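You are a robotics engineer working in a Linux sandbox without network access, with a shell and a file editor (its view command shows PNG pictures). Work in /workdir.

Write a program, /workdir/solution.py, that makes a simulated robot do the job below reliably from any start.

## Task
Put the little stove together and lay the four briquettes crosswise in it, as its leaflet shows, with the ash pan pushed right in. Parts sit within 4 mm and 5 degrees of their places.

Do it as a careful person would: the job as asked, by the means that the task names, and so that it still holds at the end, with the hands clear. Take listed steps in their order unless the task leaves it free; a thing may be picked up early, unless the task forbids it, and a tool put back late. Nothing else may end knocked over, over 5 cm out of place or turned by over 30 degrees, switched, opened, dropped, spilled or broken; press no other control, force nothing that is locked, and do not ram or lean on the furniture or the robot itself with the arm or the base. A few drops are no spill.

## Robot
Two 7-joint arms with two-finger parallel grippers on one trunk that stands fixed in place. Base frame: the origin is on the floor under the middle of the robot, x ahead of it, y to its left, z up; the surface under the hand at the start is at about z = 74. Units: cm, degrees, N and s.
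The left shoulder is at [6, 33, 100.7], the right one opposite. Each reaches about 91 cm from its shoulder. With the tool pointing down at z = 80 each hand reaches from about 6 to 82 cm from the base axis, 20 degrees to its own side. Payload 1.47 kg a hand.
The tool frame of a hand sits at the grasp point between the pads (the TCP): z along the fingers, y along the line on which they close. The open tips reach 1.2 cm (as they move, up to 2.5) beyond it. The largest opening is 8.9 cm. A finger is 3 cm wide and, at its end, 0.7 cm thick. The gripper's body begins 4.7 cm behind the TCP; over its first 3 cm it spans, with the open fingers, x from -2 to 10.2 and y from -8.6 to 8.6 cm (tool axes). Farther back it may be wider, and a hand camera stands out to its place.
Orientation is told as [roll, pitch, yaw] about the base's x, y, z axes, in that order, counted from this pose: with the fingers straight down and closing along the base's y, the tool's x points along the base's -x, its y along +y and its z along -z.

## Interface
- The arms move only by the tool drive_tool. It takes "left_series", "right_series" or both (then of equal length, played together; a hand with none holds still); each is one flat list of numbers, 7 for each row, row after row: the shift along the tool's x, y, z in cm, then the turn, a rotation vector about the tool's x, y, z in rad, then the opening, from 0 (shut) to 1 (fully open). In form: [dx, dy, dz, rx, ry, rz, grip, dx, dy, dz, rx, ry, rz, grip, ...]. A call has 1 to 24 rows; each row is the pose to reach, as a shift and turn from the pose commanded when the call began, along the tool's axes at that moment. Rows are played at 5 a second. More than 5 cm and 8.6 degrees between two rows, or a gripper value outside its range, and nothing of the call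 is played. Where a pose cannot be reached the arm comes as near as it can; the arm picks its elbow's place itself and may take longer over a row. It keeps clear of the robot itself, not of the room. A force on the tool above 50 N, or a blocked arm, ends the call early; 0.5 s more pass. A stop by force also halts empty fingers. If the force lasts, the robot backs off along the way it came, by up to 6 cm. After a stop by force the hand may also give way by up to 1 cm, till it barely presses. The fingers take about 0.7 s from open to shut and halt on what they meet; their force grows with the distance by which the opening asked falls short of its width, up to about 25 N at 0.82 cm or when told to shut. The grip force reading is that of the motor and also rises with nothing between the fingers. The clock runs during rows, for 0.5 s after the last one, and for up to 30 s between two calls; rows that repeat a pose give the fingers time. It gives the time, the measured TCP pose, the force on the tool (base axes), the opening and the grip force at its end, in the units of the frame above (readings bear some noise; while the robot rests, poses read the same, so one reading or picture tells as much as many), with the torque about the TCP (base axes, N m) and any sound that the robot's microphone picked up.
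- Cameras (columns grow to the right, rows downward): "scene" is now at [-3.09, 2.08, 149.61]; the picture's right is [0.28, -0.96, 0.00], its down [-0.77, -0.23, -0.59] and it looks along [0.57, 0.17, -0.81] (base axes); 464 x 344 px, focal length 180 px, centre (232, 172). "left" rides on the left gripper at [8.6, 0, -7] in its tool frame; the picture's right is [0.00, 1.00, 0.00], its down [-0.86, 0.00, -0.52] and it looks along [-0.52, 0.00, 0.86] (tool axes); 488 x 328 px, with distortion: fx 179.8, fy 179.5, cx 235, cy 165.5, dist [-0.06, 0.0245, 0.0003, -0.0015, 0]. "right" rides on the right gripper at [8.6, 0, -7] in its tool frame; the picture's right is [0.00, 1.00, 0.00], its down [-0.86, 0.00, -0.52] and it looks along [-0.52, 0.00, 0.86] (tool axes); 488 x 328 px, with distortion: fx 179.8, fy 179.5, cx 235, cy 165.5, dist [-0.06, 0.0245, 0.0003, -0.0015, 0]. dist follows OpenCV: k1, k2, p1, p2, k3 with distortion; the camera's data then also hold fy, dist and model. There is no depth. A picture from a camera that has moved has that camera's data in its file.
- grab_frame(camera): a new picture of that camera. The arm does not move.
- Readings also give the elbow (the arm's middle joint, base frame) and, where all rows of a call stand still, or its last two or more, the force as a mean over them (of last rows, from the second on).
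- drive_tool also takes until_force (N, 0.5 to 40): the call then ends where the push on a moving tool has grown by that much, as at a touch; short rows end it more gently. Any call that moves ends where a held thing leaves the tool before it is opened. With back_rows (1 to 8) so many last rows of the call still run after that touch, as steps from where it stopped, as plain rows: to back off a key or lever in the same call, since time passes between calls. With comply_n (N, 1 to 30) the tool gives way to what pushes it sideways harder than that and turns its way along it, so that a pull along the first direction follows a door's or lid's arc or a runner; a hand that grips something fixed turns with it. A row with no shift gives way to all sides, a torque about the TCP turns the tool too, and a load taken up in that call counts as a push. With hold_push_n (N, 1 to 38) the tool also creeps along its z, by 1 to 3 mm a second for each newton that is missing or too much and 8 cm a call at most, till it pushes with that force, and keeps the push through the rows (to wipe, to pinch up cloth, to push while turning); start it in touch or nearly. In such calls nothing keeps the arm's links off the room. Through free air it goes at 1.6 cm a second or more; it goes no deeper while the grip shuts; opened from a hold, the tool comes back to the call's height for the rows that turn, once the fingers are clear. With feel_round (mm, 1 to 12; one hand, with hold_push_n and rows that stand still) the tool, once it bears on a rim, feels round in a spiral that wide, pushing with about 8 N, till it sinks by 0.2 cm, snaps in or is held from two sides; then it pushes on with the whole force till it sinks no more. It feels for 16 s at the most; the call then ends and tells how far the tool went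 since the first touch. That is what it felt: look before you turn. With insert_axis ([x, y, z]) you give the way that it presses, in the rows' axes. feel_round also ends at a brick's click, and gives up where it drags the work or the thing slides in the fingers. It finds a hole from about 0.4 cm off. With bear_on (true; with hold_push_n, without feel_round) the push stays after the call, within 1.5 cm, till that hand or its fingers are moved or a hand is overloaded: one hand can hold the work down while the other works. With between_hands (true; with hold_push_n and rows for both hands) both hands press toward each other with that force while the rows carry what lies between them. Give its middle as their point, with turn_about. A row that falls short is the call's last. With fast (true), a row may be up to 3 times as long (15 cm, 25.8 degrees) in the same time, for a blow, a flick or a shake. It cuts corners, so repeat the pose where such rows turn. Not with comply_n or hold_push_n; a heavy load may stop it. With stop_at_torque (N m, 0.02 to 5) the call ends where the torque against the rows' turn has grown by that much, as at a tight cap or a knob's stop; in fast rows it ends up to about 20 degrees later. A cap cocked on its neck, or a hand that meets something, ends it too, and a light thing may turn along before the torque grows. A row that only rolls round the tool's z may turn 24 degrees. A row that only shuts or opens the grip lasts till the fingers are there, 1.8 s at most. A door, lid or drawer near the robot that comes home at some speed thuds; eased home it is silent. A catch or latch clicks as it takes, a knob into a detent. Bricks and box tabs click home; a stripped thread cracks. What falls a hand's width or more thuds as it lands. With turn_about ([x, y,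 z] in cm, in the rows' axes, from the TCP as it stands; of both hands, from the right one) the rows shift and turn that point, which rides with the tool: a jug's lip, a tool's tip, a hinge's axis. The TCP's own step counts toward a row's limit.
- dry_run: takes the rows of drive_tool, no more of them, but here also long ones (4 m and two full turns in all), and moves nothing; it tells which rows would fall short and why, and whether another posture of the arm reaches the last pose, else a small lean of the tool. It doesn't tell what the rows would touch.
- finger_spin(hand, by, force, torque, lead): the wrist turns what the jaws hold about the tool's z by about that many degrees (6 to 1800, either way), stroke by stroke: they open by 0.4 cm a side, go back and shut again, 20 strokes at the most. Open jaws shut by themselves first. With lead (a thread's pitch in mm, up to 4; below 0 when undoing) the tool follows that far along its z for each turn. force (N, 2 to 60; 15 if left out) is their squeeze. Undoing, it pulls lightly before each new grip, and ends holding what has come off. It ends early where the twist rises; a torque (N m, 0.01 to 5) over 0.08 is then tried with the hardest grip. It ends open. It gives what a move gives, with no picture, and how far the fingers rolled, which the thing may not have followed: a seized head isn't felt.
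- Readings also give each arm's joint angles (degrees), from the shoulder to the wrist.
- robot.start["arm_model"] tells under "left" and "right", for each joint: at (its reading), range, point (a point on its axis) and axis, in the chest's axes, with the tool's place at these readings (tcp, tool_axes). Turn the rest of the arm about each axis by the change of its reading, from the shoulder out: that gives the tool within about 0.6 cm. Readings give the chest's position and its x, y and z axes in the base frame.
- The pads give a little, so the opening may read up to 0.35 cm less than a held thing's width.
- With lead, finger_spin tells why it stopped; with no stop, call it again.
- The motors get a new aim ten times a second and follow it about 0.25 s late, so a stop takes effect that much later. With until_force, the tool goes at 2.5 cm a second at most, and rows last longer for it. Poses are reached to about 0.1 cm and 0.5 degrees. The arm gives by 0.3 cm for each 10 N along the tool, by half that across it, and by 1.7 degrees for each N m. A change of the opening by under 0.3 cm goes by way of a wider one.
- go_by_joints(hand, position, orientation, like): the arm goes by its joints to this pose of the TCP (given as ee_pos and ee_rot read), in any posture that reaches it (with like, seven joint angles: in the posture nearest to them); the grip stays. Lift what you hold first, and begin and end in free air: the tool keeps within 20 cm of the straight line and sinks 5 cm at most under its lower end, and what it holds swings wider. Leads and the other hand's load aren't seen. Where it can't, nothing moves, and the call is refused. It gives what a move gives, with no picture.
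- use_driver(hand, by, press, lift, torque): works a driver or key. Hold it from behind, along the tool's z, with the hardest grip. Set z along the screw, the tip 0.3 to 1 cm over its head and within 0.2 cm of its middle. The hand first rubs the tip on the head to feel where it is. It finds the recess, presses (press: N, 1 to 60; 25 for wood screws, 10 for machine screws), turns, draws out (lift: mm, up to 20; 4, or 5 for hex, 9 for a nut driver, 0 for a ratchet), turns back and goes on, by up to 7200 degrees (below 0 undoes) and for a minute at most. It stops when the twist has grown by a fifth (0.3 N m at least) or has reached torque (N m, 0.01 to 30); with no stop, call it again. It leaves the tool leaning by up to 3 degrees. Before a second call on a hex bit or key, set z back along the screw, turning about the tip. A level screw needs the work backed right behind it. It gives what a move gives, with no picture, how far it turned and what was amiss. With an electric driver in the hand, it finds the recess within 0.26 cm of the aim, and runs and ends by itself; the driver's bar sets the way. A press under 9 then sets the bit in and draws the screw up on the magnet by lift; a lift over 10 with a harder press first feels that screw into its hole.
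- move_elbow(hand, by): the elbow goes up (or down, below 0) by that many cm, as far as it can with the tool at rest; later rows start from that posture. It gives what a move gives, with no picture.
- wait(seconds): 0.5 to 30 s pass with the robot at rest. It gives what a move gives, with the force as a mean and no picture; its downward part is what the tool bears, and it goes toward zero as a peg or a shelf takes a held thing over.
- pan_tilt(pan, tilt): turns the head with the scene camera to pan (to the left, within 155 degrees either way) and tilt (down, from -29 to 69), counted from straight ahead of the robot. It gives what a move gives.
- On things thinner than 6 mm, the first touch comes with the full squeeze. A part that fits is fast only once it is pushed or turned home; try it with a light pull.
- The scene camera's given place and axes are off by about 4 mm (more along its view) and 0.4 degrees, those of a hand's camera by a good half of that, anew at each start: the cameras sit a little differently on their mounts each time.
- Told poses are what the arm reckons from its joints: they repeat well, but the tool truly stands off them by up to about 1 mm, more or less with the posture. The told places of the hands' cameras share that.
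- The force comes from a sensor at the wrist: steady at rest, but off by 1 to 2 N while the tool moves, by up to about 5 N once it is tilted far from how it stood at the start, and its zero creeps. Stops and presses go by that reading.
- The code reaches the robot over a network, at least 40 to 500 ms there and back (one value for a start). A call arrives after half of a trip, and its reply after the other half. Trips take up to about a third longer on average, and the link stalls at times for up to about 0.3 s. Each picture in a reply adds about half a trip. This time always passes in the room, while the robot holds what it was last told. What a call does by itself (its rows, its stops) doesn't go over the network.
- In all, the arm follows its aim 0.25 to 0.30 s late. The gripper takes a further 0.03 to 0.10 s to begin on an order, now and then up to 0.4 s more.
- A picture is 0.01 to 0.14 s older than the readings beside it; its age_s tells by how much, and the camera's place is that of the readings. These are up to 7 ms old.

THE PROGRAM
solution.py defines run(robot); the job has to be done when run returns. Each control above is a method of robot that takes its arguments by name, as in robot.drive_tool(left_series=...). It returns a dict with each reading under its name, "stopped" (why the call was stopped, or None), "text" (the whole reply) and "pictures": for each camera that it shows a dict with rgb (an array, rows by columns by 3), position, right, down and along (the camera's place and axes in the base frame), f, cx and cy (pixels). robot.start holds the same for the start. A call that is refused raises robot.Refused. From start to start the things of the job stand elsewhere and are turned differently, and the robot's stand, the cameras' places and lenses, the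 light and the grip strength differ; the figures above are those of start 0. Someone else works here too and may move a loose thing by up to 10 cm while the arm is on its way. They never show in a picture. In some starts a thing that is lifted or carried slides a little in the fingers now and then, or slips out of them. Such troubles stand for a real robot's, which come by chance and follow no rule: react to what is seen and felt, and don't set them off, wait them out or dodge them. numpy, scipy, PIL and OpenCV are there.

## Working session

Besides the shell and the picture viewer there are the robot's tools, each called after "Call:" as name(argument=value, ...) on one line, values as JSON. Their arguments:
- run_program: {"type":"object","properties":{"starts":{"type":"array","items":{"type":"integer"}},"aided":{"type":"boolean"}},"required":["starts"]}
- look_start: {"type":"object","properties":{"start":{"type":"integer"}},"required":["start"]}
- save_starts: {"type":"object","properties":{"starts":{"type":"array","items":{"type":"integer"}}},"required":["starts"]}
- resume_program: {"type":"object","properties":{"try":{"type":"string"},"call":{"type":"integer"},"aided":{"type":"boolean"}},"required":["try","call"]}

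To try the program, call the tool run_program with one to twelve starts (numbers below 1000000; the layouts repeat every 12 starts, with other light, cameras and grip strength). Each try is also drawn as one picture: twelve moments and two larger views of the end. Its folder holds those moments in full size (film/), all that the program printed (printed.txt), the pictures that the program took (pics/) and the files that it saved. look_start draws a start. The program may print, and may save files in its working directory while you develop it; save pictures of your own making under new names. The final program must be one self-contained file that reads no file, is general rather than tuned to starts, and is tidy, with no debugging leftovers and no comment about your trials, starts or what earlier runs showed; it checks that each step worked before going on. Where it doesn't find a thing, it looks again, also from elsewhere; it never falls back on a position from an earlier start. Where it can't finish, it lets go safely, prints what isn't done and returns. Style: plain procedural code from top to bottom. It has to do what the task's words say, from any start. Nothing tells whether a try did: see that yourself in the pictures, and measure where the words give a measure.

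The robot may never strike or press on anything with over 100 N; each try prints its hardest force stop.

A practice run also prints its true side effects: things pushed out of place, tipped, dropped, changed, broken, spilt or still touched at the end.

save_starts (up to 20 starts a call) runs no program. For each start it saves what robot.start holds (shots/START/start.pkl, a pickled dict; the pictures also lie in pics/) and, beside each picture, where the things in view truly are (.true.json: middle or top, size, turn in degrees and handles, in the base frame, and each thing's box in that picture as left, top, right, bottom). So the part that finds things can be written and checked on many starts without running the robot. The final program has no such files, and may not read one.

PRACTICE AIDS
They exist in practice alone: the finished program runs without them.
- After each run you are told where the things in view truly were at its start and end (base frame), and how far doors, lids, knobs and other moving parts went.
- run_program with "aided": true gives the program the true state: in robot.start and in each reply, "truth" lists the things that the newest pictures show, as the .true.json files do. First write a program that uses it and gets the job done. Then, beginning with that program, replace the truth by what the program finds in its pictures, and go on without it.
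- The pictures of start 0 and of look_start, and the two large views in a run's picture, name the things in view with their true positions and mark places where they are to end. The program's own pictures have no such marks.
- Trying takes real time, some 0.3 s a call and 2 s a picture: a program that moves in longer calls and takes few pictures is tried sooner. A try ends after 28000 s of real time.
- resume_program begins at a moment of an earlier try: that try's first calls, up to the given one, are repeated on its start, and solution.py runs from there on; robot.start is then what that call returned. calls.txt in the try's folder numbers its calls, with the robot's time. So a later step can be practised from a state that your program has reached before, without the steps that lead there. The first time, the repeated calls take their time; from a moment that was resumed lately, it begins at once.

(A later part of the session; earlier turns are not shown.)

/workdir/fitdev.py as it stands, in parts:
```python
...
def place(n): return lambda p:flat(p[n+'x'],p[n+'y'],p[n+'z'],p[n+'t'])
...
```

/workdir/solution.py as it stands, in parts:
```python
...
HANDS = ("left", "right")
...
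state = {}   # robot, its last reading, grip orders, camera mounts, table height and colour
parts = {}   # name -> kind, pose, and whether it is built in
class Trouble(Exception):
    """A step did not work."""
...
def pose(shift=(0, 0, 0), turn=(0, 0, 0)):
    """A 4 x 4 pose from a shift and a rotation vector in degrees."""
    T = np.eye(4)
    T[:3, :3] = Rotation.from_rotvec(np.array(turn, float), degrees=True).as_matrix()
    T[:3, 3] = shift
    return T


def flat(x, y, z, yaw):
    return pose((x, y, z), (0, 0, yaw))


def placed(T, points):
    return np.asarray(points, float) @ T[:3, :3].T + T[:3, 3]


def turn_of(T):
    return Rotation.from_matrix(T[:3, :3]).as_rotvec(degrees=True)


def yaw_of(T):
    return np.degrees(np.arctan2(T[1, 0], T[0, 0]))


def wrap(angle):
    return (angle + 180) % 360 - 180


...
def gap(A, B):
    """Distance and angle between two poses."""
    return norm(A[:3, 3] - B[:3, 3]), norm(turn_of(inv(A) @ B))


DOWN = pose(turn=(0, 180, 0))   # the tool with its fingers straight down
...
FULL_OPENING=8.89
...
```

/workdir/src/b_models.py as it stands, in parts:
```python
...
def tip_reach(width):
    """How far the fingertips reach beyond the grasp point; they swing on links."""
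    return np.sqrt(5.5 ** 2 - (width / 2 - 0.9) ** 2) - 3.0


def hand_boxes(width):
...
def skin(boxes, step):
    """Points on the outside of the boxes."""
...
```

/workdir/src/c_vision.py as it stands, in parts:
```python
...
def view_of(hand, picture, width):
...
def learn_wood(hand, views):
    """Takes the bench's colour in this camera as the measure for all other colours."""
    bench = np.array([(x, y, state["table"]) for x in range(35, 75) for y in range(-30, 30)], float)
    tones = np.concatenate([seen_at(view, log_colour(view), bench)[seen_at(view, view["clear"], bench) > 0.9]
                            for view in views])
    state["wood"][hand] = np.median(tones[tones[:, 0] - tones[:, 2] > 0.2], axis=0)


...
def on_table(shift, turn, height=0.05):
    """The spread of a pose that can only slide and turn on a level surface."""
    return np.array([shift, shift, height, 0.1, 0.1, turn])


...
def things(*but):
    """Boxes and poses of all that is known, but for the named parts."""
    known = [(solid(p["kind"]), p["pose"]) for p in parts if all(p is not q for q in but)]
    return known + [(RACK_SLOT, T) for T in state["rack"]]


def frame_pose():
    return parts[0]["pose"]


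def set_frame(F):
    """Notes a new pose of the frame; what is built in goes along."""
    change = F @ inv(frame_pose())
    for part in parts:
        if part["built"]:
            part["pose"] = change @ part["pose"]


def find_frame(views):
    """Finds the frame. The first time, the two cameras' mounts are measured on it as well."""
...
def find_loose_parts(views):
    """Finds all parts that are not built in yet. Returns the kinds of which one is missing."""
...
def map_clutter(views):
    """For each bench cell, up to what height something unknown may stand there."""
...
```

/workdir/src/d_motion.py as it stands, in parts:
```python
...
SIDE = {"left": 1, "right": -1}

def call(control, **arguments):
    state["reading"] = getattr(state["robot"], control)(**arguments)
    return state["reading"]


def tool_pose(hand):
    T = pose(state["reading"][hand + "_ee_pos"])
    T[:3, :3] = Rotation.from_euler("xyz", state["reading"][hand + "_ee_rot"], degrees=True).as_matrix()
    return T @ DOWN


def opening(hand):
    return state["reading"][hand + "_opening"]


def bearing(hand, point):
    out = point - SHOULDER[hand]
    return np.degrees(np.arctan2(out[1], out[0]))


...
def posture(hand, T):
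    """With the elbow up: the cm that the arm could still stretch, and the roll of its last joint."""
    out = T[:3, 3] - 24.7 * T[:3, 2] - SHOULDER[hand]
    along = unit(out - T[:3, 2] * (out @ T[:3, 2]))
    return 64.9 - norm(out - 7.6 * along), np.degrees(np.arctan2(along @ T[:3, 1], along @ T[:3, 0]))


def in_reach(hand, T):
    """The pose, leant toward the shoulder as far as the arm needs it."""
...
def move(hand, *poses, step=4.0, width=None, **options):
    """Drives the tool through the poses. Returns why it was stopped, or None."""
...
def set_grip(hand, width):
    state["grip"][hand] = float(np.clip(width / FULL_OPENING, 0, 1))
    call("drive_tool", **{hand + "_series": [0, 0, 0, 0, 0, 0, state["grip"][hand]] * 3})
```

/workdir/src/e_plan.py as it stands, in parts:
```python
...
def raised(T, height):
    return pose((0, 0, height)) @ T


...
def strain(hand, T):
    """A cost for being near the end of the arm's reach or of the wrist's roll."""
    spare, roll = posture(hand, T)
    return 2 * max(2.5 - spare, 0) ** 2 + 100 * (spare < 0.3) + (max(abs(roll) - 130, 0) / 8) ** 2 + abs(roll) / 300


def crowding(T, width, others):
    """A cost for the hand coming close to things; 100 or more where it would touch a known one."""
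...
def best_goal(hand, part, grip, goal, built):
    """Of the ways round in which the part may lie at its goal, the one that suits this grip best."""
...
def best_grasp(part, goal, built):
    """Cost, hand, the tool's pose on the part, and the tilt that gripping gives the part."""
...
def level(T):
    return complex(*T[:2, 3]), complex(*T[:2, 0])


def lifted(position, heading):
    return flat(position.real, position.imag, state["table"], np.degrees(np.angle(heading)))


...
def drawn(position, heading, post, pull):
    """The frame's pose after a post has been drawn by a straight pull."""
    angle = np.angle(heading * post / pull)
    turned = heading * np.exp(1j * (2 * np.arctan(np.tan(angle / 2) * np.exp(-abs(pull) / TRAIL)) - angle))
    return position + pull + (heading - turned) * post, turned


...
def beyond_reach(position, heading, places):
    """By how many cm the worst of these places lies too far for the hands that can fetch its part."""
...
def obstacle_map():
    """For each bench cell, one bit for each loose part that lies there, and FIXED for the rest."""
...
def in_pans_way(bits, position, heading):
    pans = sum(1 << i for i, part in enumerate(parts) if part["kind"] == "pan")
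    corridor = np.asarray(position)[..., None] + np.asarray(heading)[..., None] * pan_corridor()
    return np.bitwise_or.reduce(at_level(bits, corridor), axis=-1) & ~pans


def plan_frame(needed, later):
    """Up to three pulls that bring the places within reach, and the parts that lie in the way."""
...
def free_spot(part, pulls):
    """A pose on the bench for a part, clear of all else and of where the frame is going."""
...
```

```bash
cd /workdir; cat dev.py; cat t9.py; cat mont.py
```

```text
import json,pickle,glob,os,time
for f in sorted(glob.glob('/workdir/src/[a-z]_*.py')): exec(compile(open(f).read(),f,'exec'))
def from_truth(t):
    n=t['name'];x,y,z=t['centre'];a=t['yaw'];z0=t['foot_top_z'][0]
    if n=='stove frame': return 'frame',flat(x,y,z0,a)@pose((0,1.75,0))
    if n=='ash pan': return 'pan',flat(x,y,z0,a+90)@pose((-4.1,0,0))
    if n=='pot rest': return 'pot rest',flat(x,y,z0,a+90)@pose((0,-2.03,0))
    k={'grate':'grate','test briquette':'briquette','narrow clay tile':'narrow tile','wide clay tile':'wide tile'}.get(n)
    if k: return k,flat(x,y,z0,a)
def truth(s):
    T={}
    for c in ['scene','left','right']:
        for t in json.load(open(f'/workdir/shots/{s%12}/pics/000_{c}.true.json'))['things']: T[(t['name'],tuple(t['centre']))]=t
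    return [r for r in map(from_truth,T.values()) if r]
def raw_survey(s): return pickle.load(open(f'/workdir/runs/008_start{s or 12}/survey.pkl','rb'))
def reset(): parts.clear();state.update(mount={h:np.eye(4) for h in HANDS},table=74.0,wood={},rack=[])
def survey_views(s):
    reset();V=[view_of(h,c,r[h+'_opening']) for h,c,r in raw_survey(s)]
    for h in HANDS: learn_wood(h,[v for v in V if v['hand']==h])
    return V
def sym_err(k,A,B):
    out=[]
    for f in ((0,) if k in('frame','pan','pot rest') else (0,180)):
        D=inv(B)@A@pose(turn=(0,0,f));out.append((abs(yaw_of(D)),D[:3,3],yaw_of(D)))
    o=min(out,key=lambda a:a[0]);return np.r_[o[1],o[2]]
def draw(view,things,others=(),s=2,crop=None):
    im=cv2.resize((255*(view['image'].clip(0,255)/255)**.7).astype(np.uint8)[...,::-1],None,fx=s,fy=s,interpolation=cv2.INTER_CUBIC)
    im[cv2.resize(cv2.morphologyEx(view['clear'],cv2.MORPH_GRADIENT,np.ones((2,2))),None,fx=s,fy=s)>0.7]=(255,0,255)
    for k,T in things:
        P,D,S=visible_edges(k,T,view,[o for o in others if o[1] is not T])
        if len(P)==0: continue
        for p,o in zip(pixels(view,placed(inv(camera(view))@T,P)),S.all(1)): cv2.circle(im,tuple(np.round((p+.5)*s-.5).astype(int).tolist()),1 if s>2 else 0,(0,255,255) if o else (0,255,0),-1)
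    return cv2.rotate(im,cv2.ROTATE_180)
def load_world(s):
    st,pp=pickle.load(open(f'/workdir/pics/world{s}.pkl','rb'));state.update(st);parts[:]=pp
def world_map(extra=()):
    im=np.dstack([255-state['clutter']*12-40*(state['clutter']>0)]*3).clip(0,255).astype(np.uint8)
    for p in parts: im[footprint(p['kind'],p['pose'])==0]=(255,100,0) if p['kind']=='frame' else (0,160,0)
    for k,T,c in extra:
        f=footprint(k,T);im[(f>0)&(f<0.5)]=c
    return im[::-1,::-1]
from dev import *
import sys
np.set_printoptions(precision=1,suppress=True,linewidth=200)
for s in map(int,sys.argv[1:]):
    V=survey_views(s);load_world(s);map_clutter(V);t=time.time();extra=[];o=''
    base=world_map()
    for n,(kind,seat) in enumerate(PLACES):
        need=PLACES[:1] if n==0 else PLACES[n:]
        p,h=level(frame_pose())
        if beyond_reach(p,h,need)>1 or (n==0 and in_pans_way(obstacle_map()[0],p,h)):
            pulls,blk=plan_frame(need,PLACES[n:]);o+=' PULL'+str([(np.round(a).item(),np.round(b).item()) for a,b in pulls])+str([b['kind'] for b in blk])
            for b in blk: b['pose']=free_spot(b,pulls);extra.append((b['kind'],b['pose'],(0,200,255)))
            for a,b in pulls: p,h=drawn(p,h,a,b);extra.append(('frame',lifted(p,h),(0,0,255) if n else (255,0,255)))
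            set_frame(lifted(p,h));o+='->%.1f '%beyond_reach(p,h,need)
        r=min(((best_grasp(q,frame_pose()@seat,True),q) for q in parts if q['kind']==kind and not q['built']),key=lambda r:r[0][0])
        (c,hand,grip,tilt),q=r
        o+=' %s:%s%.0f(%.0f,%.0f)'%(kind[:2],hand[0],c,norm(lean_and_yaw(grip)[0]),turn_of(tilt)[0]);q.update(pose=frame_pose()@seat,built=True)
    print(s,o,round(time.time()-t))
    base=base[::-1,::-1].copy()
    for k,T,c in extra:
        f=cv2.morphologyEx((footprint(k,T)<0.5).astype(np.uint8),cv2.MORPH_GRADIENT,np.ones((2,2)));base[f>0]=c
    cv2.imwrite(f'pics/w{s}.png',base[::-1,::-1])
import cv2,sys,pickle,numpy as np
def load(f):
    if f.endswith('.pkl'):
        d=pickle.load(open(f,'rb')); c=list(d['pictures'].values())[0]; return c['rgb'][...,::-1].copy()
    return cv2.imread(f)
out=sys.argv[1]; cols=int(sys.argv[2]); sc=float(sys.argv[3]); fs=sys.argv[4:]
ims=[]
for f in fs:
    im=load(f)
    if im.shape[1]==488: im=cv2.rotate(im,cv2.ROTATE_180)
    im=(255*(im/255.)**0.75).astype(np.uint8)
    im=cv2.resize(im,None,fx=sc,fy=sc,interpolation=cv2.INTER_CUBIC)
    cv2.putText(im,f.split('/')[-1],(5,18),0,0.6,(0,255,255),2); ims.append(im)
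H=max(i.shape[0] for i in ims);W=max(i.shape[1] for i in ims)
M=np.zeros((H*((len(ims)+cols-1)//cols),W*cols,3),np.uint8)
for i,im in enumerate(ims): M[i//cols*H:i//cols*H+im.shape[0],i%cols*W:i%cols*W+im.shape[1]]=im
cv2.imwrite(out,M)
```

View /workdir/start0/pics/000_scene.png

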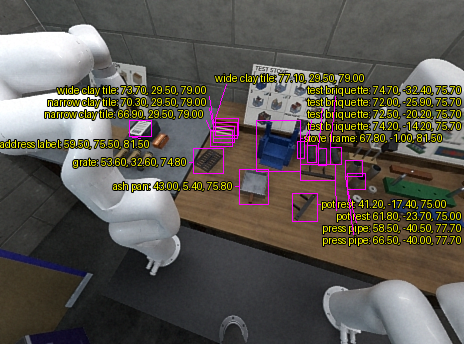

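```bash
cd /workdir; ls pics | head -100; ls runs; ls runs/004_start8 | head -40; cat runs/004_start8/calls.txt | head -20; cat shots/1/pics/000_scene.true.json | head -c 1500
```

```text
a.png
b.png
c.png
d.png
l0.png
l1.png
l2.png
l3.png
l4.png
l5.png
l6.png
l7.png
m.png
w0.png
w1.png
w10.png
w11.png
w2.png
w3.png
w4.png
w5.png
w6.png
w7.png
w8.png
w9.png
world0.pkl
world1.pkl
world10.pkl
world11.pkl
world2.pkl
world3.pkl
world4.pkl
world5.pkl
world6.pkl
world7.pkl
world8.pkl
world9.pkl
002_start1
003_start3
004_start8
005_start1
006_start3
007_start0
008_start1
008_start10
008_start11
008_start12
008_start2
008_start3
008_start4
008_start5
008_start6
008_start7
008_start8
008_start9
calls.txt
film
film.png
pics
printed.txt
solution.py
v01.pkl
v02.pkl
v03.pkl
v04.pkl
v05.pkl
v06.pkl
v07.pkl
v08.pkl
v09.pkl
v10.pkl
v11.pkl
v12.pkl
v13.pkl
v14.pkl
v15.pkl
v16.pkl
v17.pkl
v18.pkl
v19.pkl
v20.pkl
v21.pkl
v22.pkl
v23.pkl
v24.pkl
v25.pkl
v26.pkl
v27.pkl
v28.pkl
v29.pkl
v30.pkl
v31.pkl
v32.pkl
v33.pkl
v34.pkl
1 1.7 s drive_tool
2 4.6 s drive_tool
3 4.7 s grab_frame
4 5.9 s drive_tool
5 6.0 s grab_frame
6 8.1 s drive_tool
7 8.2 s grab_frame
8 10.1 s drive_tool
9 10.3 s grab_frame
10 11.8 s drive_tool
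11 11.9 s grab_frame
12 13.1 s drive_tool
13 13.2 s grab_frame
14 16.4 s drive_tool
15 18.7 s drive_tool
16 18.8 s grab_frame
17 20.1 s drive_tool
18 20.2 s grab_frame
19 21.6 s drive_tool
20 21.7 s grab_frame
{"time_s": 0.0, "things": [{"name": "stove frame", "centre": [63.5, 8.5, 81.5], "size": [17.2, 19.1, 15.1], "yaw": -87.0, "tilt": 0, "foot_top_z": [74.0, 89.1], "box": [209, 103, 258, 166]}, {"name": "ash pan", "centre": [41.7, 25.3, 75.8], "size": [12.4, 17.7, 3.6], "yaw": -79.0, "tilt": 0, "foot_top_z": [74.0, 77.6], "box": [161, 164, 199, 209]}, {"name": "grate", "centre": [46.4, 46.9, 74.8], "size": [13.7, 10.1, 1.7], "yaw": -16.0, "tilt": 0, "foot_top_z": [74.0, 75.7], "box": [107, 155, 151, 190]}, {"name": "test briquette", "centre": [72.8, -4.5, 75.7], "size": [10.0, 3.5, 3.5], "yaw": -3.0, "tilt": 0, "foot_top_z": [74.0, 77.5], "box": [262, 120, 272, 142]}, {"name": "test briquette", "centre": [71.6, -10.3, 75.7], "size": [10.0, 3.5, 3.5], "yaw": -179.0, "tilt": 0, "foot_top_z": [74.0, 77.5], "box": [276, 125, 285, 145]}, {"name": "test briquette", "centre": [72.1, -16.2, 75.7], "size": [10.0, 3.5, 3.5], "yaw": -5.0, "tilt": 0, "foot_top_z": [74.0, 77.5], "box": [291, 133, 299, 145]}, {"name": "test briquette", "centre": [74.6, -22.7, 75.7], "size": [10.0, 3.5, 3.5], "yaw": -171.0, "tilt": 0, "foot_top_z": [74.0, 77.5], "box": [307, 135, 317, 142]}, {"name": "narrow clay tile", "centre": [65.5, 36.0, 79.0], "size": [12.0, 1.2, 8.5], "yaw": -76.0, "tilt": 0, "foot_top_z": [74.8, 83.3], "box": [150, 120, 184, 139]}, {"name": "narrow clay tile", "centre": [68.8, 36.8, 79.0], "size": [12.0, 1.2, 8.5], "yaw": -76.0, "tilt": 0, "foot_top_z": [74.8, 83.3], "box": [151, 114, 
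```

```bash
cd /workdir; python mont.py pics/m.png 3 1.0 runs/004_start8/v{03,06,09,12,15,18,21,24,27}.pkl; python -c "
import cv2
for i in range(8): print(cv2.imread(f'pics/l{i}.png').shape)"
```

```text
(984, 1464, 3)
(984, 1464, 3)
(984, 1464, 3)
(984, 1464, 3)
(984, 1464, 3)
(984, 1464, 3)
(984, 1464, 3)
(984, 1464, 3)
```

View /workdir/pics/m.png

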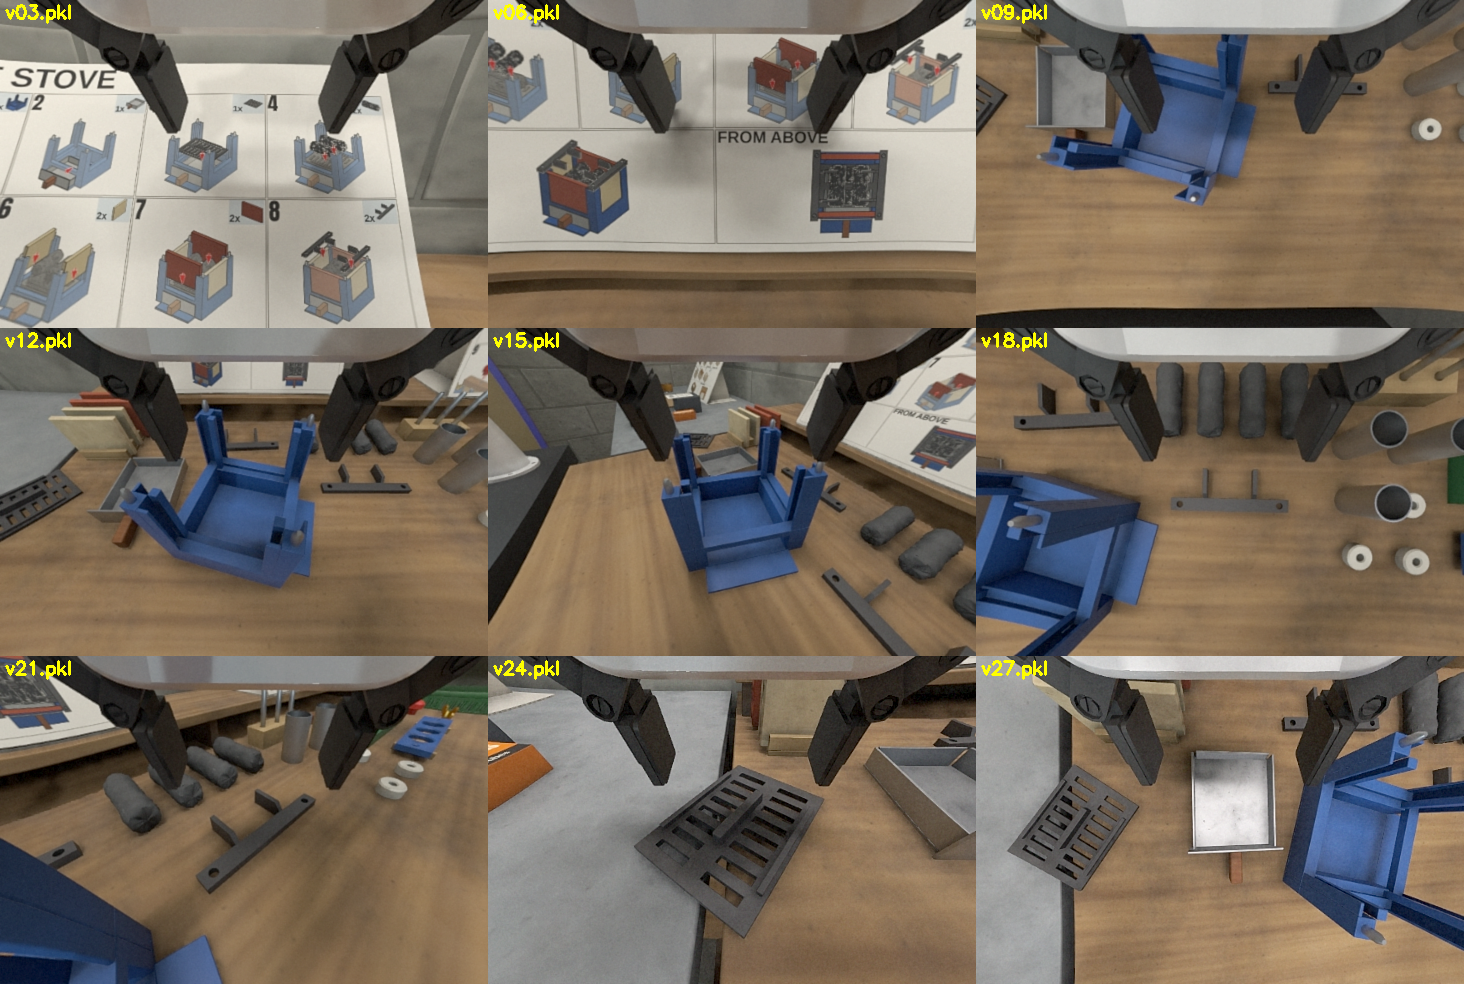

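```bash
cd /workdir; python - <<'E'
import re
s=open('src/d_motion.py').read()
s=s.replace('''def call(control, **arguments):
    state["reading"] = getattr(state["robot"], control)(**arguments)
    return state["reading"]
''','''def call(control, **arguments):
    """Uses a control of the robot and keeps its reading; a held part goes along with the hand."""
    try:
        state["reading"] = getattr(state["robot"], control)(**arguments)
    except state["robot"].Refused as refusal:
        raise Trouble(f"the robot refused a move: {refusal}") from None
    for hand, part in state["held"].items():
        part["pose"] = tool_pose(hand) @ inv(part["grip"])
    return state["reading"]
''')
open('src/d_motion.py','w').write(s)
E
cat > src/f_job.py <<'E'


# ---------------------------------------------------------------- getting about

def go(hand, *poses, **options):
    """A move that nothing should stop."""
    stopped = move(hand, *poses, **options)
    if stopped:
        raise Trouble(f"the {hand} hand was stopped: {stopped}")


def aloft(hand, T):
    """The pose, raised until hand and load pass over everything."""
    points = skin(hand_boxes(4.0), 9)
    if hand in state["held"]:
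        part = state["held"][hand]
        points = np.concatenate([points, placed(inv(part["grip"]), skin(SHAPES[part["kind"]], 20))])
    for _ in range(3):
        T = raised(T, max(state["table"] + OVERHEAD - placed(in_reach(hand, T), points)[:, 2].min(), 0))
    return in_reach(hand, T)


def rise(hand):
    now = tool_pose(hand)
    top = aloft(hand, now)
    steps = [in_reach(hand, raised(now, height)) for height in np.arange(3, top[2, 3] - now[2, 3] - 1, 3)]
    if top[2, 3] > now[2, 3] + 0.5:
        go(hand, *steps, top, step=3.2)


def park(hand):
    """Takes a hand out of the other's way, and its arm back to the elbow-up posture."""
    if hand not in state["parked"]:
        spot, yaw = [36, 55 * SIDE[hand], 106], wrap(180 + 36 * SIDE[hand])
        rise(hand)
        if hand in state["used"]:
            go(hand, flat(*spot, yaw) @ DOWN, step=4.6)
        call("go_by_joints", hand=hand, position=spot, orientation=[0, 0, yaw], like=[-36, -20, 0, 120, 0, 80, 0])
        state["parked"].add(hand)


def travel(hand, T, width=None):
    """Brings the tool over the pose, clear of all that stands on the bench."""
    park(HANDS[1 - HANDS.index(hand)])
    state["parked"].discard(hand)
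    state["used"].add(hand)
    rise(hand)
    go(hand, aloft(hand, T), step=3.2 if hand in state["held"] else 4.6, width=width)


def look_at(hand, point, distance, roll, pitch=20):
    T = flat(0, 0, 0, bearing(hand, point) + 180 + roll) @ pose(turn=(0, pitch, 0)) @ DOWN
    T[:3, 3] = point - placed(T, CAMERA[:3, 3] + distance * np.array([-0.34, 0, 0.94]))
    travel(hand, T, None if hand in state["held"] else FULL_OPENING)
    return look(hand)


# ---------------------------------------------------------------- looking round

# Spots on the bench to look at, for the left hand, and the wrist's roll: a first round and a second.
ROUNDS = [[(42, 22, -60), (68, 31, 0), (62, 6, 60)], [(40, 4, 30), (50, 42, 50), (70, 16, -50)]]


def survey():
    """Finds the frame and all loose parts. Returns the kinds that it could not find."""
    views, missing = [], ["frame"]
    for spots in ROUNDS:
        for hand in sorted(HANDS, key=lambda hand: hand in state["parked"]):
            own = [look_at(hand, np.array([x, SIDE[hand] * y + 3, state["table"]]), 36, SIDE[hand] * roll)
                   for x, y, roll in spots]
            if hand not in state["wood"]:
                learn_wood(hand, own)
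            views += own
        first = not parts
        if find_frame(views):
            if first:
                calibrate(views)
            missing = find_loose_parts(views)
            map_clutter(views)
            if not missing:
                break
    return missing


def calibrate(views):
    """Measures how the cameras sit on their mounts, from close looks at the frame from all sides."""
    for hand in sorted(HANDS, key=lambda hand: hand in state["parked"]):
        views = views + [look_at(hand, placed(frame_pose(), (0, 0, 6)), 24, roll, pitch)
                         for roll, pitch in ((-115, 10), (-60, -10), (0, 15), (60, -10), (115, 10))]
    F = frame_pose()
    for _ in range(3):
        F, share = fit("frame", F, views, on_table(0.2, 1), calibrate=True)
    set_frame(F)


def measure_frame(views):
    F, share = fit("frame", frame_pose(), views, np.array([0.3, 0.3, 0.08, 0.15, 0.15, 1.5]), things(parts[0]))
    if share < 0.45:
        raise Trouble("the frame is not where it was")
    set_frame(F)


def measure_loose(part, views, shift, turn):
    T, share = fit(part["kind"], part["pose"], views, on_table(shift, turn, 0.1), things(part))
    if share < 0.3:
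        raise Trouble(f"the {part['kind']} is not where it was")
    part["pose"] = T


def measure_held(hand, view, looseness=1.0):
    part, tool = state["held"][hand], tool_pose(hand)
    spread = np.array([0.5 * looseness, 0.08, 0.4 * looseness, 0.7, 4 * looseness, 0.7])
    T, share = fit(part["kind"], part["pose"], [view], spread, things(part), about=tool)
    part.update(pose=T, grip=inv(T) @ tool)
    return share


# ---------------------------------------------------------------- taking and putting

# Heights over its place at which a part is measured against the frame and lined up
LEVELS = {"grate": (10.0, 1.2), "briquette": (1.5,), "pot rest": (2.1,),
          "narrow tile": (9.3, 7.3), "wide tile": (9.3, 7.3)}


def take(part, hand, grip, tilt):
    kind = part["kind"]
    _, width, wide, _, _ = GRIPS[kind]
    travel(hand, part["pose"] @ tilt @ raised(grip, 4.5), wide)
    views = [look(hand)]
    measure_loose(part, views, 0.5, 3)
    go(hand, part["pose"] @ tilt @ raised(grip, 4.5), step=3)
    measure_loose(part, views + [look(hand)], 0.3, 2)
    go(hand, part["pose"] @ tilt @ raised(grip, 3.5), part["pose"] @ tilt @ grip, step=1, until_force=6)
    set_grip(hand, 0)
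    if abs(opening(hand) - width) > 0.5:
        raise Trouble(f"the fingers missed the {kind}")
    part["grip"] = grip
    state["held"][hand] = part
    go(hand, raised(tool_pose(hand), 3), step=1)
    rise(hand)
    measure_held(hand, look(hand))


def line_up(hand, seat):
    """Brings the held part to a pose in the frame, measuring both in the same picture."""
    part = state["held"][hand]
    for _ in range(3):
        go(hand, frame_pose() @ seat @ part["grip"], step=1, until_force=5)
        view = look(hand)
        measure_held(hand, view, 0.5)
        measure_frame([view])
        distance, angle = gap(part["pose"], frame_pose() @ seat)
        if distance < 0.15 and angle < 1:
            break
    go(hand, frame_pose() @ seat @ part["grip"], step=1)


def release(hand):
    part = state["held"].pop(hand)
    set_grip(hand, GRIPS[part["kind"]][1] + 0.7)
    go(hand, raised(tool_pose(hand), 4.5), step=1.5)


def lower_in(hand, seat):
    part = state["held"][hand]
    for height in LEVELS[part["kind"]]:
        line_up(hand, raised(seat, height))
    move(hand, frame_pose() @ raised(seat, -0.1) @ part["grip"], step=0.3, until_force=3)
    if (inv(frame_pose() @ seat) @ part["pose"])[2, 3] > 0.3:
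        raise Trouble(f"the {part['kind']} does not go down into its place")


def slide_in(hand, seat):
    part = state["held"][hand]
    start = seat @ pose((-PAN_RUN, 0, 0))
    travel(hand, frame_pose() @ start @ part["grip"])
    go(hand, frame_pose() @ raised(start, 0.35) @ part["grip"], step=1, until_force=5)
    measure_held(hand, look(hand), 0.5)
    go(hand, frame_pose() @ raised(start, 0.35) @ part["grip"], step=1, until_force=5)
    move(hand, frame_pose() @ raised(seat @ pose((-3, 0, 0)), 0.35) @ part["grip"], step=0.5, until_force=4)
    look(hand)
    move(hand, frame_pose() @ raised(seat @ pose((0.2, 0, 0)), 0.1) @ part["grip"], step=0.2, until_force=3)


def build_in(kind, seat):
    """Fetches a part of this kind and puts it in its place."""
    options = [(best_grasp(part, frame_pose() @ seat, True), part) for part in parts
               if part["kind"] == kind and not part["built"]]
    if not options:
        raise Trouble(f"no {kind} is in sight")
    grasp, part = min(options, key=lambda option: option[0][0])
    if grasp[0] >= 100:
        raise Trouble(f"no hand can bring the {kind} to its place")
    hand = grasp[1]
    take(part, *grasp[1:])
    seat = seat @ flat(0, 0, 0, best_goal(hand, part, part["grip"], frame_pose() @ seat, True)[1])
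    travel(hand, frame_pose() @ seat @ part["grip"])
    view = look(hand)
    measure_held(hand, view, 0.5)
    measure_frame([view])
    (slide_in if kind == "pan" else lower_in)(hand, seat)
    release(hand)
    rise(hand)
    view = look(hand)
    measure_frame([view])
    part["pose"], share = fit(kind, part["pose"], [view], np.array([0.3, 0.3, 0.1, 1, 1, 2]), things(part))
    part["built"] = True
    print(kind, "in place within %.2f cm and %.1f degrees" % gap(part["pose"], frame_pose() @ seat))


def set_aside(part, spot):
    grasp = best_grasp(part, spot, False)
    if grasp[0] >= 100:
        raise Trouble(f"no hand can take the {part['kind']} out of the way")
    hand = grasp[1]
    take(part, *grasp[1:])
    spot = spot @ flat(0, 0, 0, best_goal(hand, part, part["grip"], spot, False)[1])
    travel(hand, spot @ part["grip"])
    go(hand, raised(spot, 3) @ part["grip"], step=2)
    move(hand, raised(spot, -0.3) @ part["grip"], step=0.4, until_force=3)
    release(hand)


# ---------------------------------------------------------------- moving the frame

def pull_frame(post, pull):
    """Takes the frame by a post and draws it over the bench."""
    position, heading = level(frame_pose())
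    path = [lifted(*drawn(position, heading, post, pull * s)) for s in np.linspace(0.001, 1, 9)]
    corner, options = np.sign([post.real, post.imag, 1]), []
    for hand, yaw, lean in itertools.product(HANDS, (0, 90, 180, 270), (0, -8, 8)):
        site = corner * ((7.3, 5.7, 9.0) if yaw % 180 else (6.5, 6.5, 9.0))
        grip = pose(site, (0, 0, yaw)) @ pose(turn=(0, lean, 0)) @ DOWN @ pose((0, 0, -tip_reach(2.6)))
        askew = abs(np.sin(np.angle(heading * 1j / pull) + np.radians(yaw)))
        cost = max(strain(hand, raised(F @ grip, 4)) for F in path) + 3 * askew + abs(lean) / 2
        options.append((cost + crowding(path[0] @ grip, 5.0, things()), hand, grip))
    cost, hand, grip = min(options, key=lambda option: option[0])
    if cost >= 100:
        raise Trouble("no hand can take hold of the frame")
    travel(hand, frame_pose() @ grip, 5.0)
    measure_frame([look(hand)])
    go(hand, raised(frame_pose() @ grip, 5), frame_pose() @ grip, step=1, until_force=6)
    set_grip(hand, 0)
    position, heading = level(frame_pose())
    path = [lifted(*drawn(position, heading, post, pull * s)) @ grip for s in np.linspace(0, 1, int(abs(pull)) + 2)[1:]]
    move(hand, *path, step=1.3)
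    set_frame(tool_pose(hand) @ inv(grip))
    set_frame(lifted(*level(frame_pose())))
    set_grip(hand, 5.0)
    go(hand, raised(tool_pose(hand), 7), step=2)
    rise(hand)
    F, share = fit("frame", frame_pose(), [look(hand)], on_table(1, 5), things(parts[0]))
    set_frame(F)


def make_room(step):
    """Sees to it that the hands reach the places to come, and that the pan has a free run."""
    needed = PLACES[step:] if step else PLACES[:1]
    for _ in range(6):
        position, heading = level(frame_pose())
        if beyond_reach(position, heading, needed) < 1 and (step or not in_pans_way(obstacle_map()[0], position, heading)):
            return
        pulls, blockers = plan_frame(needed, PLACES[step:])
        if blockers:
            set_aside(blockers[0], free_spot(blockers[0], pulls))
        elif pulls:
            pull_frame(*pulls[0])
        else:
            return
        survey()


def run(robot):
    state.update(robot=robot, reading=robot.start, grip={hand: 1.0 for hand in HANDS}, held={}, parked=set(), used=set(),
                 mount={hand: np.eye(4) for hand in HANDS}, table=74.0, wood={}, rack=[])
    parts.clear()
    for hand in HANDS:
        park(hand)
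    print(survey())
    for step, (kind, seat) in enumerate(PLACES):
        if step < 2:
            make_room(step)
        build_in(kind, seat)
    for hand in HANDS:
        park(hand)
E
cat > hooks.py <<'E'


# ---- dev hooks
import pickle, time, sys, traceback
np.set_printoptions(precision=2, suppress=True, linewidth=220)
_LOG = open('log.txt', 'w'); _raw = []; _fits = []; _n = [0]; _truth = [None]; _snaps = []
def _p(*a):
    print('%6.1f' % state['reading']['time_s'], *a, file=_LOG, flush=True)
def _from_truth(t):
    n=t['name'];x,y,z=t['centre'];a=t['yaw'];z0=t['foot_top_z'][0]
    if n=='stove frame': return 'frame',flat(x,y,z0,a)@pose((0,1.75,0)),t['tilt']
    if n=='ash pan': return 'pan',flat(x,y,z0,a+90)@pose((-4.1,0,0)),t['tilt']
    if n=='pot rest': return 'pot rest',flat(x,y,z0,a+90)@pose((0,-2.03,0)),t['tilt']
    k={'grate':'grate','test briquette':'briquette','narrow clay tile':'narrow tile','wide clay tile':'wide tile'}.get(n)
    if k: return k,flat(x,y,z0,a),t['tilt']
def _err(kind, T):
    tr = _truth[0]
    if not tr: return ''
    tr = tr['things'] if isinstance(tr, dict) else tr
    c = [r for r in map(_from_truth, tr) if r and r[0] == kind]
    if not c: return 'no truth'
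    _, B, tilt = min(c, key=lambda r: norm(r[1][:3,3]-T[:3,3]))
    D = inv(B) @ T; a = yaw_of(D)
    if kind not in ('frame','pan','pot rest'): a = (a+90) % 180 - 90
    return 'ERR %s %.1f tilt %.1f/%s' % (D[:3,3], a, np.degrees(np.arccos(min(T[2,2],1))), tilt)
_call0 = call
def call(control, **a):
    _n[0] += 1
    r = _call0(control, **a)
    hand = a.get('hand') or ('left' if 'left_series' in a else 'right')
    o = {k: v for k, v in a.items() if 'series' not in k and k not in ('hand','like','orientation')}
    rows = len(a.get(hand+'_series', [])) // 7
    _p('#%d' % _n[0], control[:5], hand[0], rows, o or '', np.array(r[hand+'_ee_pos']), np.round(r[hand+'_ee_rot'],1), 'F', np.round(r[hand+'_wrist_force'],1), 'T', np.round(r[hand+'_torque'],2), 'op', r[hand+'_opening'],
       'J', np.round(r[hand+'_joint angles']).astype(int)[[2,3,6]], r['stopped'] or '', [l for l in r['text'].split('\n') if 'sound' in l.lower() or 'short' in l.lower()] or '')
    return r
def look(hand):
    _n[0] += 1
    r = state['robot'].grab_frame(camera=hand)
    _truth[0] = r.get('truth')
    v = view_of(hand, r['pictures'][hand], opening(hand)); v['id'] = len(_raw)
    _raw.append((hand, r['pictures'][hand], opening(hand), _truth[0]))
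    _p('#%d' % _n[0], 'look', hand, 'view', v['id'])
    return v
_fit0 = fit
def fit(kind, T, views, spread, others=(), about=None, calibrate=False):
    mount = dict(state['mount']); t = time.process_time()
    R, share = _fit0(kind, T, views, spread, others, about, calibrate)
    who = sys._getframe(1).f_code.co_name
    if not who.startswith('find_'):
        _fits.append(dict(kind=kind, T=T, ids=[v['id'] for v in views], spread=spread, others=list(others), about=about, R=R, share=share, mount=mount, who=who))
        D = inv(T) @ R
        _p('   fit%d' % (len(_fits)-1), who, kind, 'share %.2f' % share, 'moved', D[:3,3], turn_of(D), _err(kind, R), '%.1fs' % (time.process_time()-t))
        if calibrate: _p('   mounts', [np.r_[M[:3,3], turn_of(M)] for M in state['mount'].values()])
    return R, share
def _wrap(name):
    f = globals()[name]
    def g(*a, **k):
        _p('>>', name, *[x if isinstance(x, (str, int, complex)) else x.get('kind') if isinstance(x, dict) else '' for x in a])
        r = f(*a, **k)
        if name == 'survey':
            _p('   found', r, [(p['kind'][:2], *np.round(p['pose'][:2,3],1).tolist(), round(yaw_of(p['pose']))) for p in parts])
        if name in ('survey', 'build_in'):
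            _snaps.append((name, _n[0], {k: (dict(v) if isinstance(v, dict) else v) for k, v in state.items() if k not in ('robot', 'reading')}, [dict(p) for p in parts]))
        return r
    globals()[name] = g
for _name in open('/dev/null').read().split() or ('survey', 'build_in', 'take', 'line_up', 'release', 'pull_frame', 'set_aside', 'calibrate', 'slide_in', 'lower_in', 'let_go', 'inspect'):
    if _name in globals(): _wrap(_name)
_print0 = print
def print(*a, **k):
    _print0(*a, **k)
    if 'file' not in k: _p('PRINT', *a)
_run0 = run
def run(robot):
    t = time.process_time()
    try:
        _run0(robot)
    except Exception:
        print(traceback.format_exc()[-700:])
    _p('cpu', time.process_time() - t)
    pickle.dump((_raw, _fits, _snaps, state['wood']), open('data.pkl', 'wb'))
E
sed -i "s|for _name in open('/dev/null').read().split() or (|for _name in (|" hooks.py
cat > build.sh <<'E'
#!/bin/bash
cd /workdir; cat src/[a-z]_*.py > solution.py
[ "$1" = dbg ] && cat hooks.py >> solution.py
python -c "import ast;ast.parse(open('solution.py').read())" && wc -l solution.py
E
chmod +x build.sh; ./build.sh dbg
```

```text
1208 solution.py
```

Call:
run_program(starts=[7,0,8], aided=true)

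```text
start 7: the program ran to its end; ended at 131 s after 51 calls; force stops 0; side effects: stove pan is still touched; picture: runs/009_start7/film.png
truly, at the start (base frame, cm): stove frame middle [49.3, -1.3, 81.5], turned -178.0 degrees; ash pan middle [54.7, 17.0, 75.8], turned -90.0 degrees; grate middle [52.1, 35.9, 74.8], turned 144.0 degrees; test briquette middle [73.6, -9.2, 75.7], turned 84.0 degrees; test briquette middle [72.0, -20.1, 75.7], turned -180.0 degrees; test briquette middle [72.0, -25.9, 75.7], turned 0.0 degrees; test briquette middle [72.0, -31.7, 75.7], turned -180.0 degrees; narrow clay tile middle [66.9, 29.5, 79.0], turned -90.0 degrees; narrow clay tile middle [70.3, 29.5, 79.0], turned -90.0 degrees; wide clay tile middle [73.7, 29.5, 79.0], turned -90.0 degrees; wide clay tile middle [77.1, 29.5, 79.0], turned -90.0 degrees; pot rest middle [46.1, -30.7, 75.0], turned 114.0 degrees; pot rest middle [59.6, -23.0, 75.0], turned -180.0 degrees; wrapped briquette middle [42.0, 63.7, 75.9], turned 4.0 degrees; wrapped briquette middle [42.0, 71.1, 75.9], turned 2.0 degrees; press pipe middle [58.5, -40.5, 77.7], turned -90.0 degrees
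truly, at the end (base frame, cm): stove frame middle [49.3, -1.3, 81.5], turned -178.0 degrees; ash pan middle [49.3, 0.7, 93.2], turned -178.0 degrees; grate middle [52.1, 35.9, 74.8], turned 144.0 degrees; test briquette middle [73.6, -9.2, 75.7], turned 84.0 degrees; test briquette middle [72.0, -20.1, 75.7], turned -180.0 degrees; test briquette middle [72.0, -25.9, 75.7], turned 0.0 degrees; test briquette middle [72.0, -31.7, 75.7], turned -180.0 degrees; narrow clay tile middle [66.9, 29.5, 79.0], turned -90.0 degrees; narrow clay tile middle [70.3, 29.5, 79.0], turned -90.0 degrees; wide clay tile middle [73.7, 29.5, 79.0], turned -90.0 degrees; wide clay tile middle [77.1, 29.5, 79.0], turned -90.0 degrees; pot rest middle [46.1, -30.7, 75.0], turned 114.0 degrees; pot rest middle [59.6, -23.0, 75.0], turned -180.0 degrees; ejector disc middle [50.0, -49.5, 74.8], turned -90.0 degrees; guide plate middle [51.3, -69.0, 75.7], turned -90.0 degrees; ejector disc middle [50.5, -41.5, 74.8], turned -90.0 degrees
[]
Traceback (most recent call last):
  File "solution.py", line 1204, in run
    _run0(robot)
    ~~~~~^^^^^^^
  File "solution.py", line 1126, in run
    build_in(kind, seat)
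    ~~~~~~~~^^^^^^^^^^^^
  File "solution.py", line 1187, in g
    r = f(*a, **k)
  File "solution.py", line 1043, in build_in
    measure_frame([view])
    ~~~~~~~~~~~~~^^^^^^^^
  File "solution.py", line 942, in measure_frame
    raise Trouble("the frame is not where it was")
<run_path>.Trouble: the frame is not where it was

start 0: the program ran to its end; ended at 135 s after 51 calls; force stops 0; side effects: stove pan is still touched; picture: runs/009_start0/film.png
truly, at the start (base frame, cm): stove frame middle [67.8, -1.0, 81.5], turned -95.0 degrees; ash pan middle [43.0, 5.4, 75.8], turned -88.0 degrees; grate middle [53.6, 32.6, 74.8], turned 162.0 degrees; test briquette middle [74.2, -14.2, 75.7], turned 6.0 degrees; test briquette middle [72.5, -20.2, 75.7], turned -176.0 degrees; test briquette middle [72.0, -25.9, 75.7], turned 0.0 degrees; test briquette middle [74.7, -32.4, 75.7], turned -170.0 degrees; narrow clay tile middle [66.9, 29.5, 79.0], turned -90.0 degrees; narrow clay tile middle [70.3, 29.5, 79.0], turned -90.0 degrees; wide clay tile middle [73.7, 29.5, 79.0], turned -90.0 degrees; wide clay tile middle [77.1, 29.5, 79.0], turned -90.0 degrees; pot rest middle [41.2, -17.4, 75.0], turned -117.0 degrees; pot rest middle [61.8, -23.7, 75.0], turned -176.0 degrees; press pipe middle [58.5, -40.5, 77.7], turned -90.0 degrees; press pipe middle [66.5, -40.0, 77.7], turned -90.0 degrees; address label middle [59.5, 75.5, 81.5], turned -90.0 degrees
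truly, at the end (base frame, cm): stove frame middle [67.8, -1.0, 81.5], turned -95.0 degrees; ash pan middle [65.9, -0.9, 93.3], turned -95.0 degrees; grate middle [53.6, 32.6, 74.8], turned 162.0 degrees; test briquette middle [74.2, -14.2, 75.7], turned 6.0 degrees; test briquette middle [72.5, -20.2, 75.7], turned -176.0 degrees; test briquette middle [72.0, -25.9, 75.7], turned 0.0 degrees; test briquette middle [74.7, -32.4, 75.7], turned -170.0 degrees; narrow clay tile middle [66.9, 29.5, 79.0], turned -90.0 degrees; narrow clay tile middle [70.3, 29.5, 79.0], turned -90.0 degrees; wide clay tile middle [73.7, 29.5, 79.0], turned -90.0 degrees; wide clay tile middle [77.1, 29.5, 79.0], turned -90.0 degrees; pot rest middle [41.2, -17.4, 75.0], turned -117.0 degrees; pot rest middle [61.8, -23.7, 75.0], turned -176.0 degrees; stove leaflet middle [89.4, -1.0, 94.3], turned -90.0 degrees; ejector disc middle [50.0, -49.5, 74.8], turned -90.0 degrees; guide plate middle [51.3, -69.0, 75.7], turned -90.0 degrees
[]
Traceback (most recent call last):
  File "solution.py", line 1204, in run
    _run0(robot)
    ~~~~~^^^^^^^
  File "solution.py", line 1126, in run
    build_in(kind, seat)
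    ~~~~~~~~^^^^^^^^^^^^
  File "solution.py", line 1187, in g
    r = f(*a, **k)
  File "solution.py", line 1043, in build_in
    measure_frame([view])
    ~~~~~~~~~~~~~^^^^^^^^
  File "solution.py", line 942, in measure_frame
    raise Trouble("the frame is not where it was")
<run_path>.Trouble: the frame is not where it was

start 8: the program ran to its end; ended at 126 s after 52 calls; force stops 0; side effects: stove pan is still touched; picture: runs/009_start8/film.png
truly, at the start (base frame, cm): stove frame middle [50.8, -11.9, 81.5], turned -15.0 degrees; ash pan middle [54.7, 7.0, 75.8], turned -90.0 degrees; grate middle [53.8, 28.0, 74.8], turned 145.0 degrees; test briquette middle [72.0, -24.3, 75.7], turned 0.0 degrees; test briquette middle [72.0, -30.1, 75.7], turned -180.0 degrees; test briquette middle [72.0, -35.9, 75.7], turned 0.0 degrees; test briquette middle [72.0, -41.7, 75.7], turned -180.0 degrees; narrow clay tile middle [66.9, 19.5, 79.0], turned -90.0 degrees; narrow clay tile middle [70.3, 19.5, 79.0], turned -90.0 degrees; wide clay tile middle [73.7, 19.5, 79.0], turned -90.0 degrees; wide clay tile middle [77.1, 19.5, 79.0], turned -90.0 degrees; pot rest middle [71.4, -9.2, 75.0], turned -176.0 degrees; pot rest middle [59.6, -33.0, 75.0], turned -180.0 degrees; wrapped briquette middle [42.0, 53.7, 75.9], turned 4.0 degrees; wrapped briquette middle [42.0, 61.1, 75.9], turned 2.0 degrees; address label middle [59.5, 65.5, 81.5], turned -90.0 degrees
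truly, at the end (base frame, cm): stove frame middle [50.8, -11.9, 81.5], turned -15.0 degrees; ash pan middle [50.4, -13.7, 93.3], turned -15.0 degrees; grate middle [53.8, 28.0, 74.8], turned 145.0 degrees; test briquette middle [72.0, -24.3, 75.7], turned 0.0 degrees; test briquette middle [72.0, -30.1, 75.7], turned -180.0 degrees; test briquette middle [72.0, -35.9, 75.7], turned 0.0 degrees; test briquette middle [72.0, -41.7, 75.7], turned -180.0 degrees; narrow clay tile middle [66.9, 19.5, 79.0], turned -90.0 degrees; narrow clay tile middle [70.3, 19.5, 79.0], turned -90.0 degrees; wide clay tile middle [73.7, 19.5, 79.0], turned -90.0 degrees; wide clay tile middle [77.1, 19.5, 79.0], turned -90.0 degrees; pot rest middle [71.4, -9.2, 75.0], turned -176.0 degrees; pot rest middle [59.6, -33.0, 75.0], turned -180.0 degrees; wrapped briquette middle [42.0, 53.7, 75.9], turned 4.0 degrees; wrapped briquette middle [42.0, 61.1, 75.9], turned 2.0 degrees; address label middle [59.5, 65.5, 81.5], turned -90.0 degrees
[]
Traceback (most recent call last):
  File "solution.py", line 1204, in run
    _run0(robot)
    ~~~~~^^^^^^^
  File "solution.py", line 1126, in run
    build_in(kind, seat)
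    ~~~~~~~~^^^^^^^^^^^^
  File "solution.py", line 1187, in g
    r = f(*a, **k)
  File "solution.py", line 1043, in build_in
    measure_frame([view])
    ~~~~~~~~~~~~~^^^^^^^^
  File "solution.py", line 942, in measure_frame
    raise Trouble("the frame is not where it was")
<run_path>.Trouble: the frame is not where it was
```

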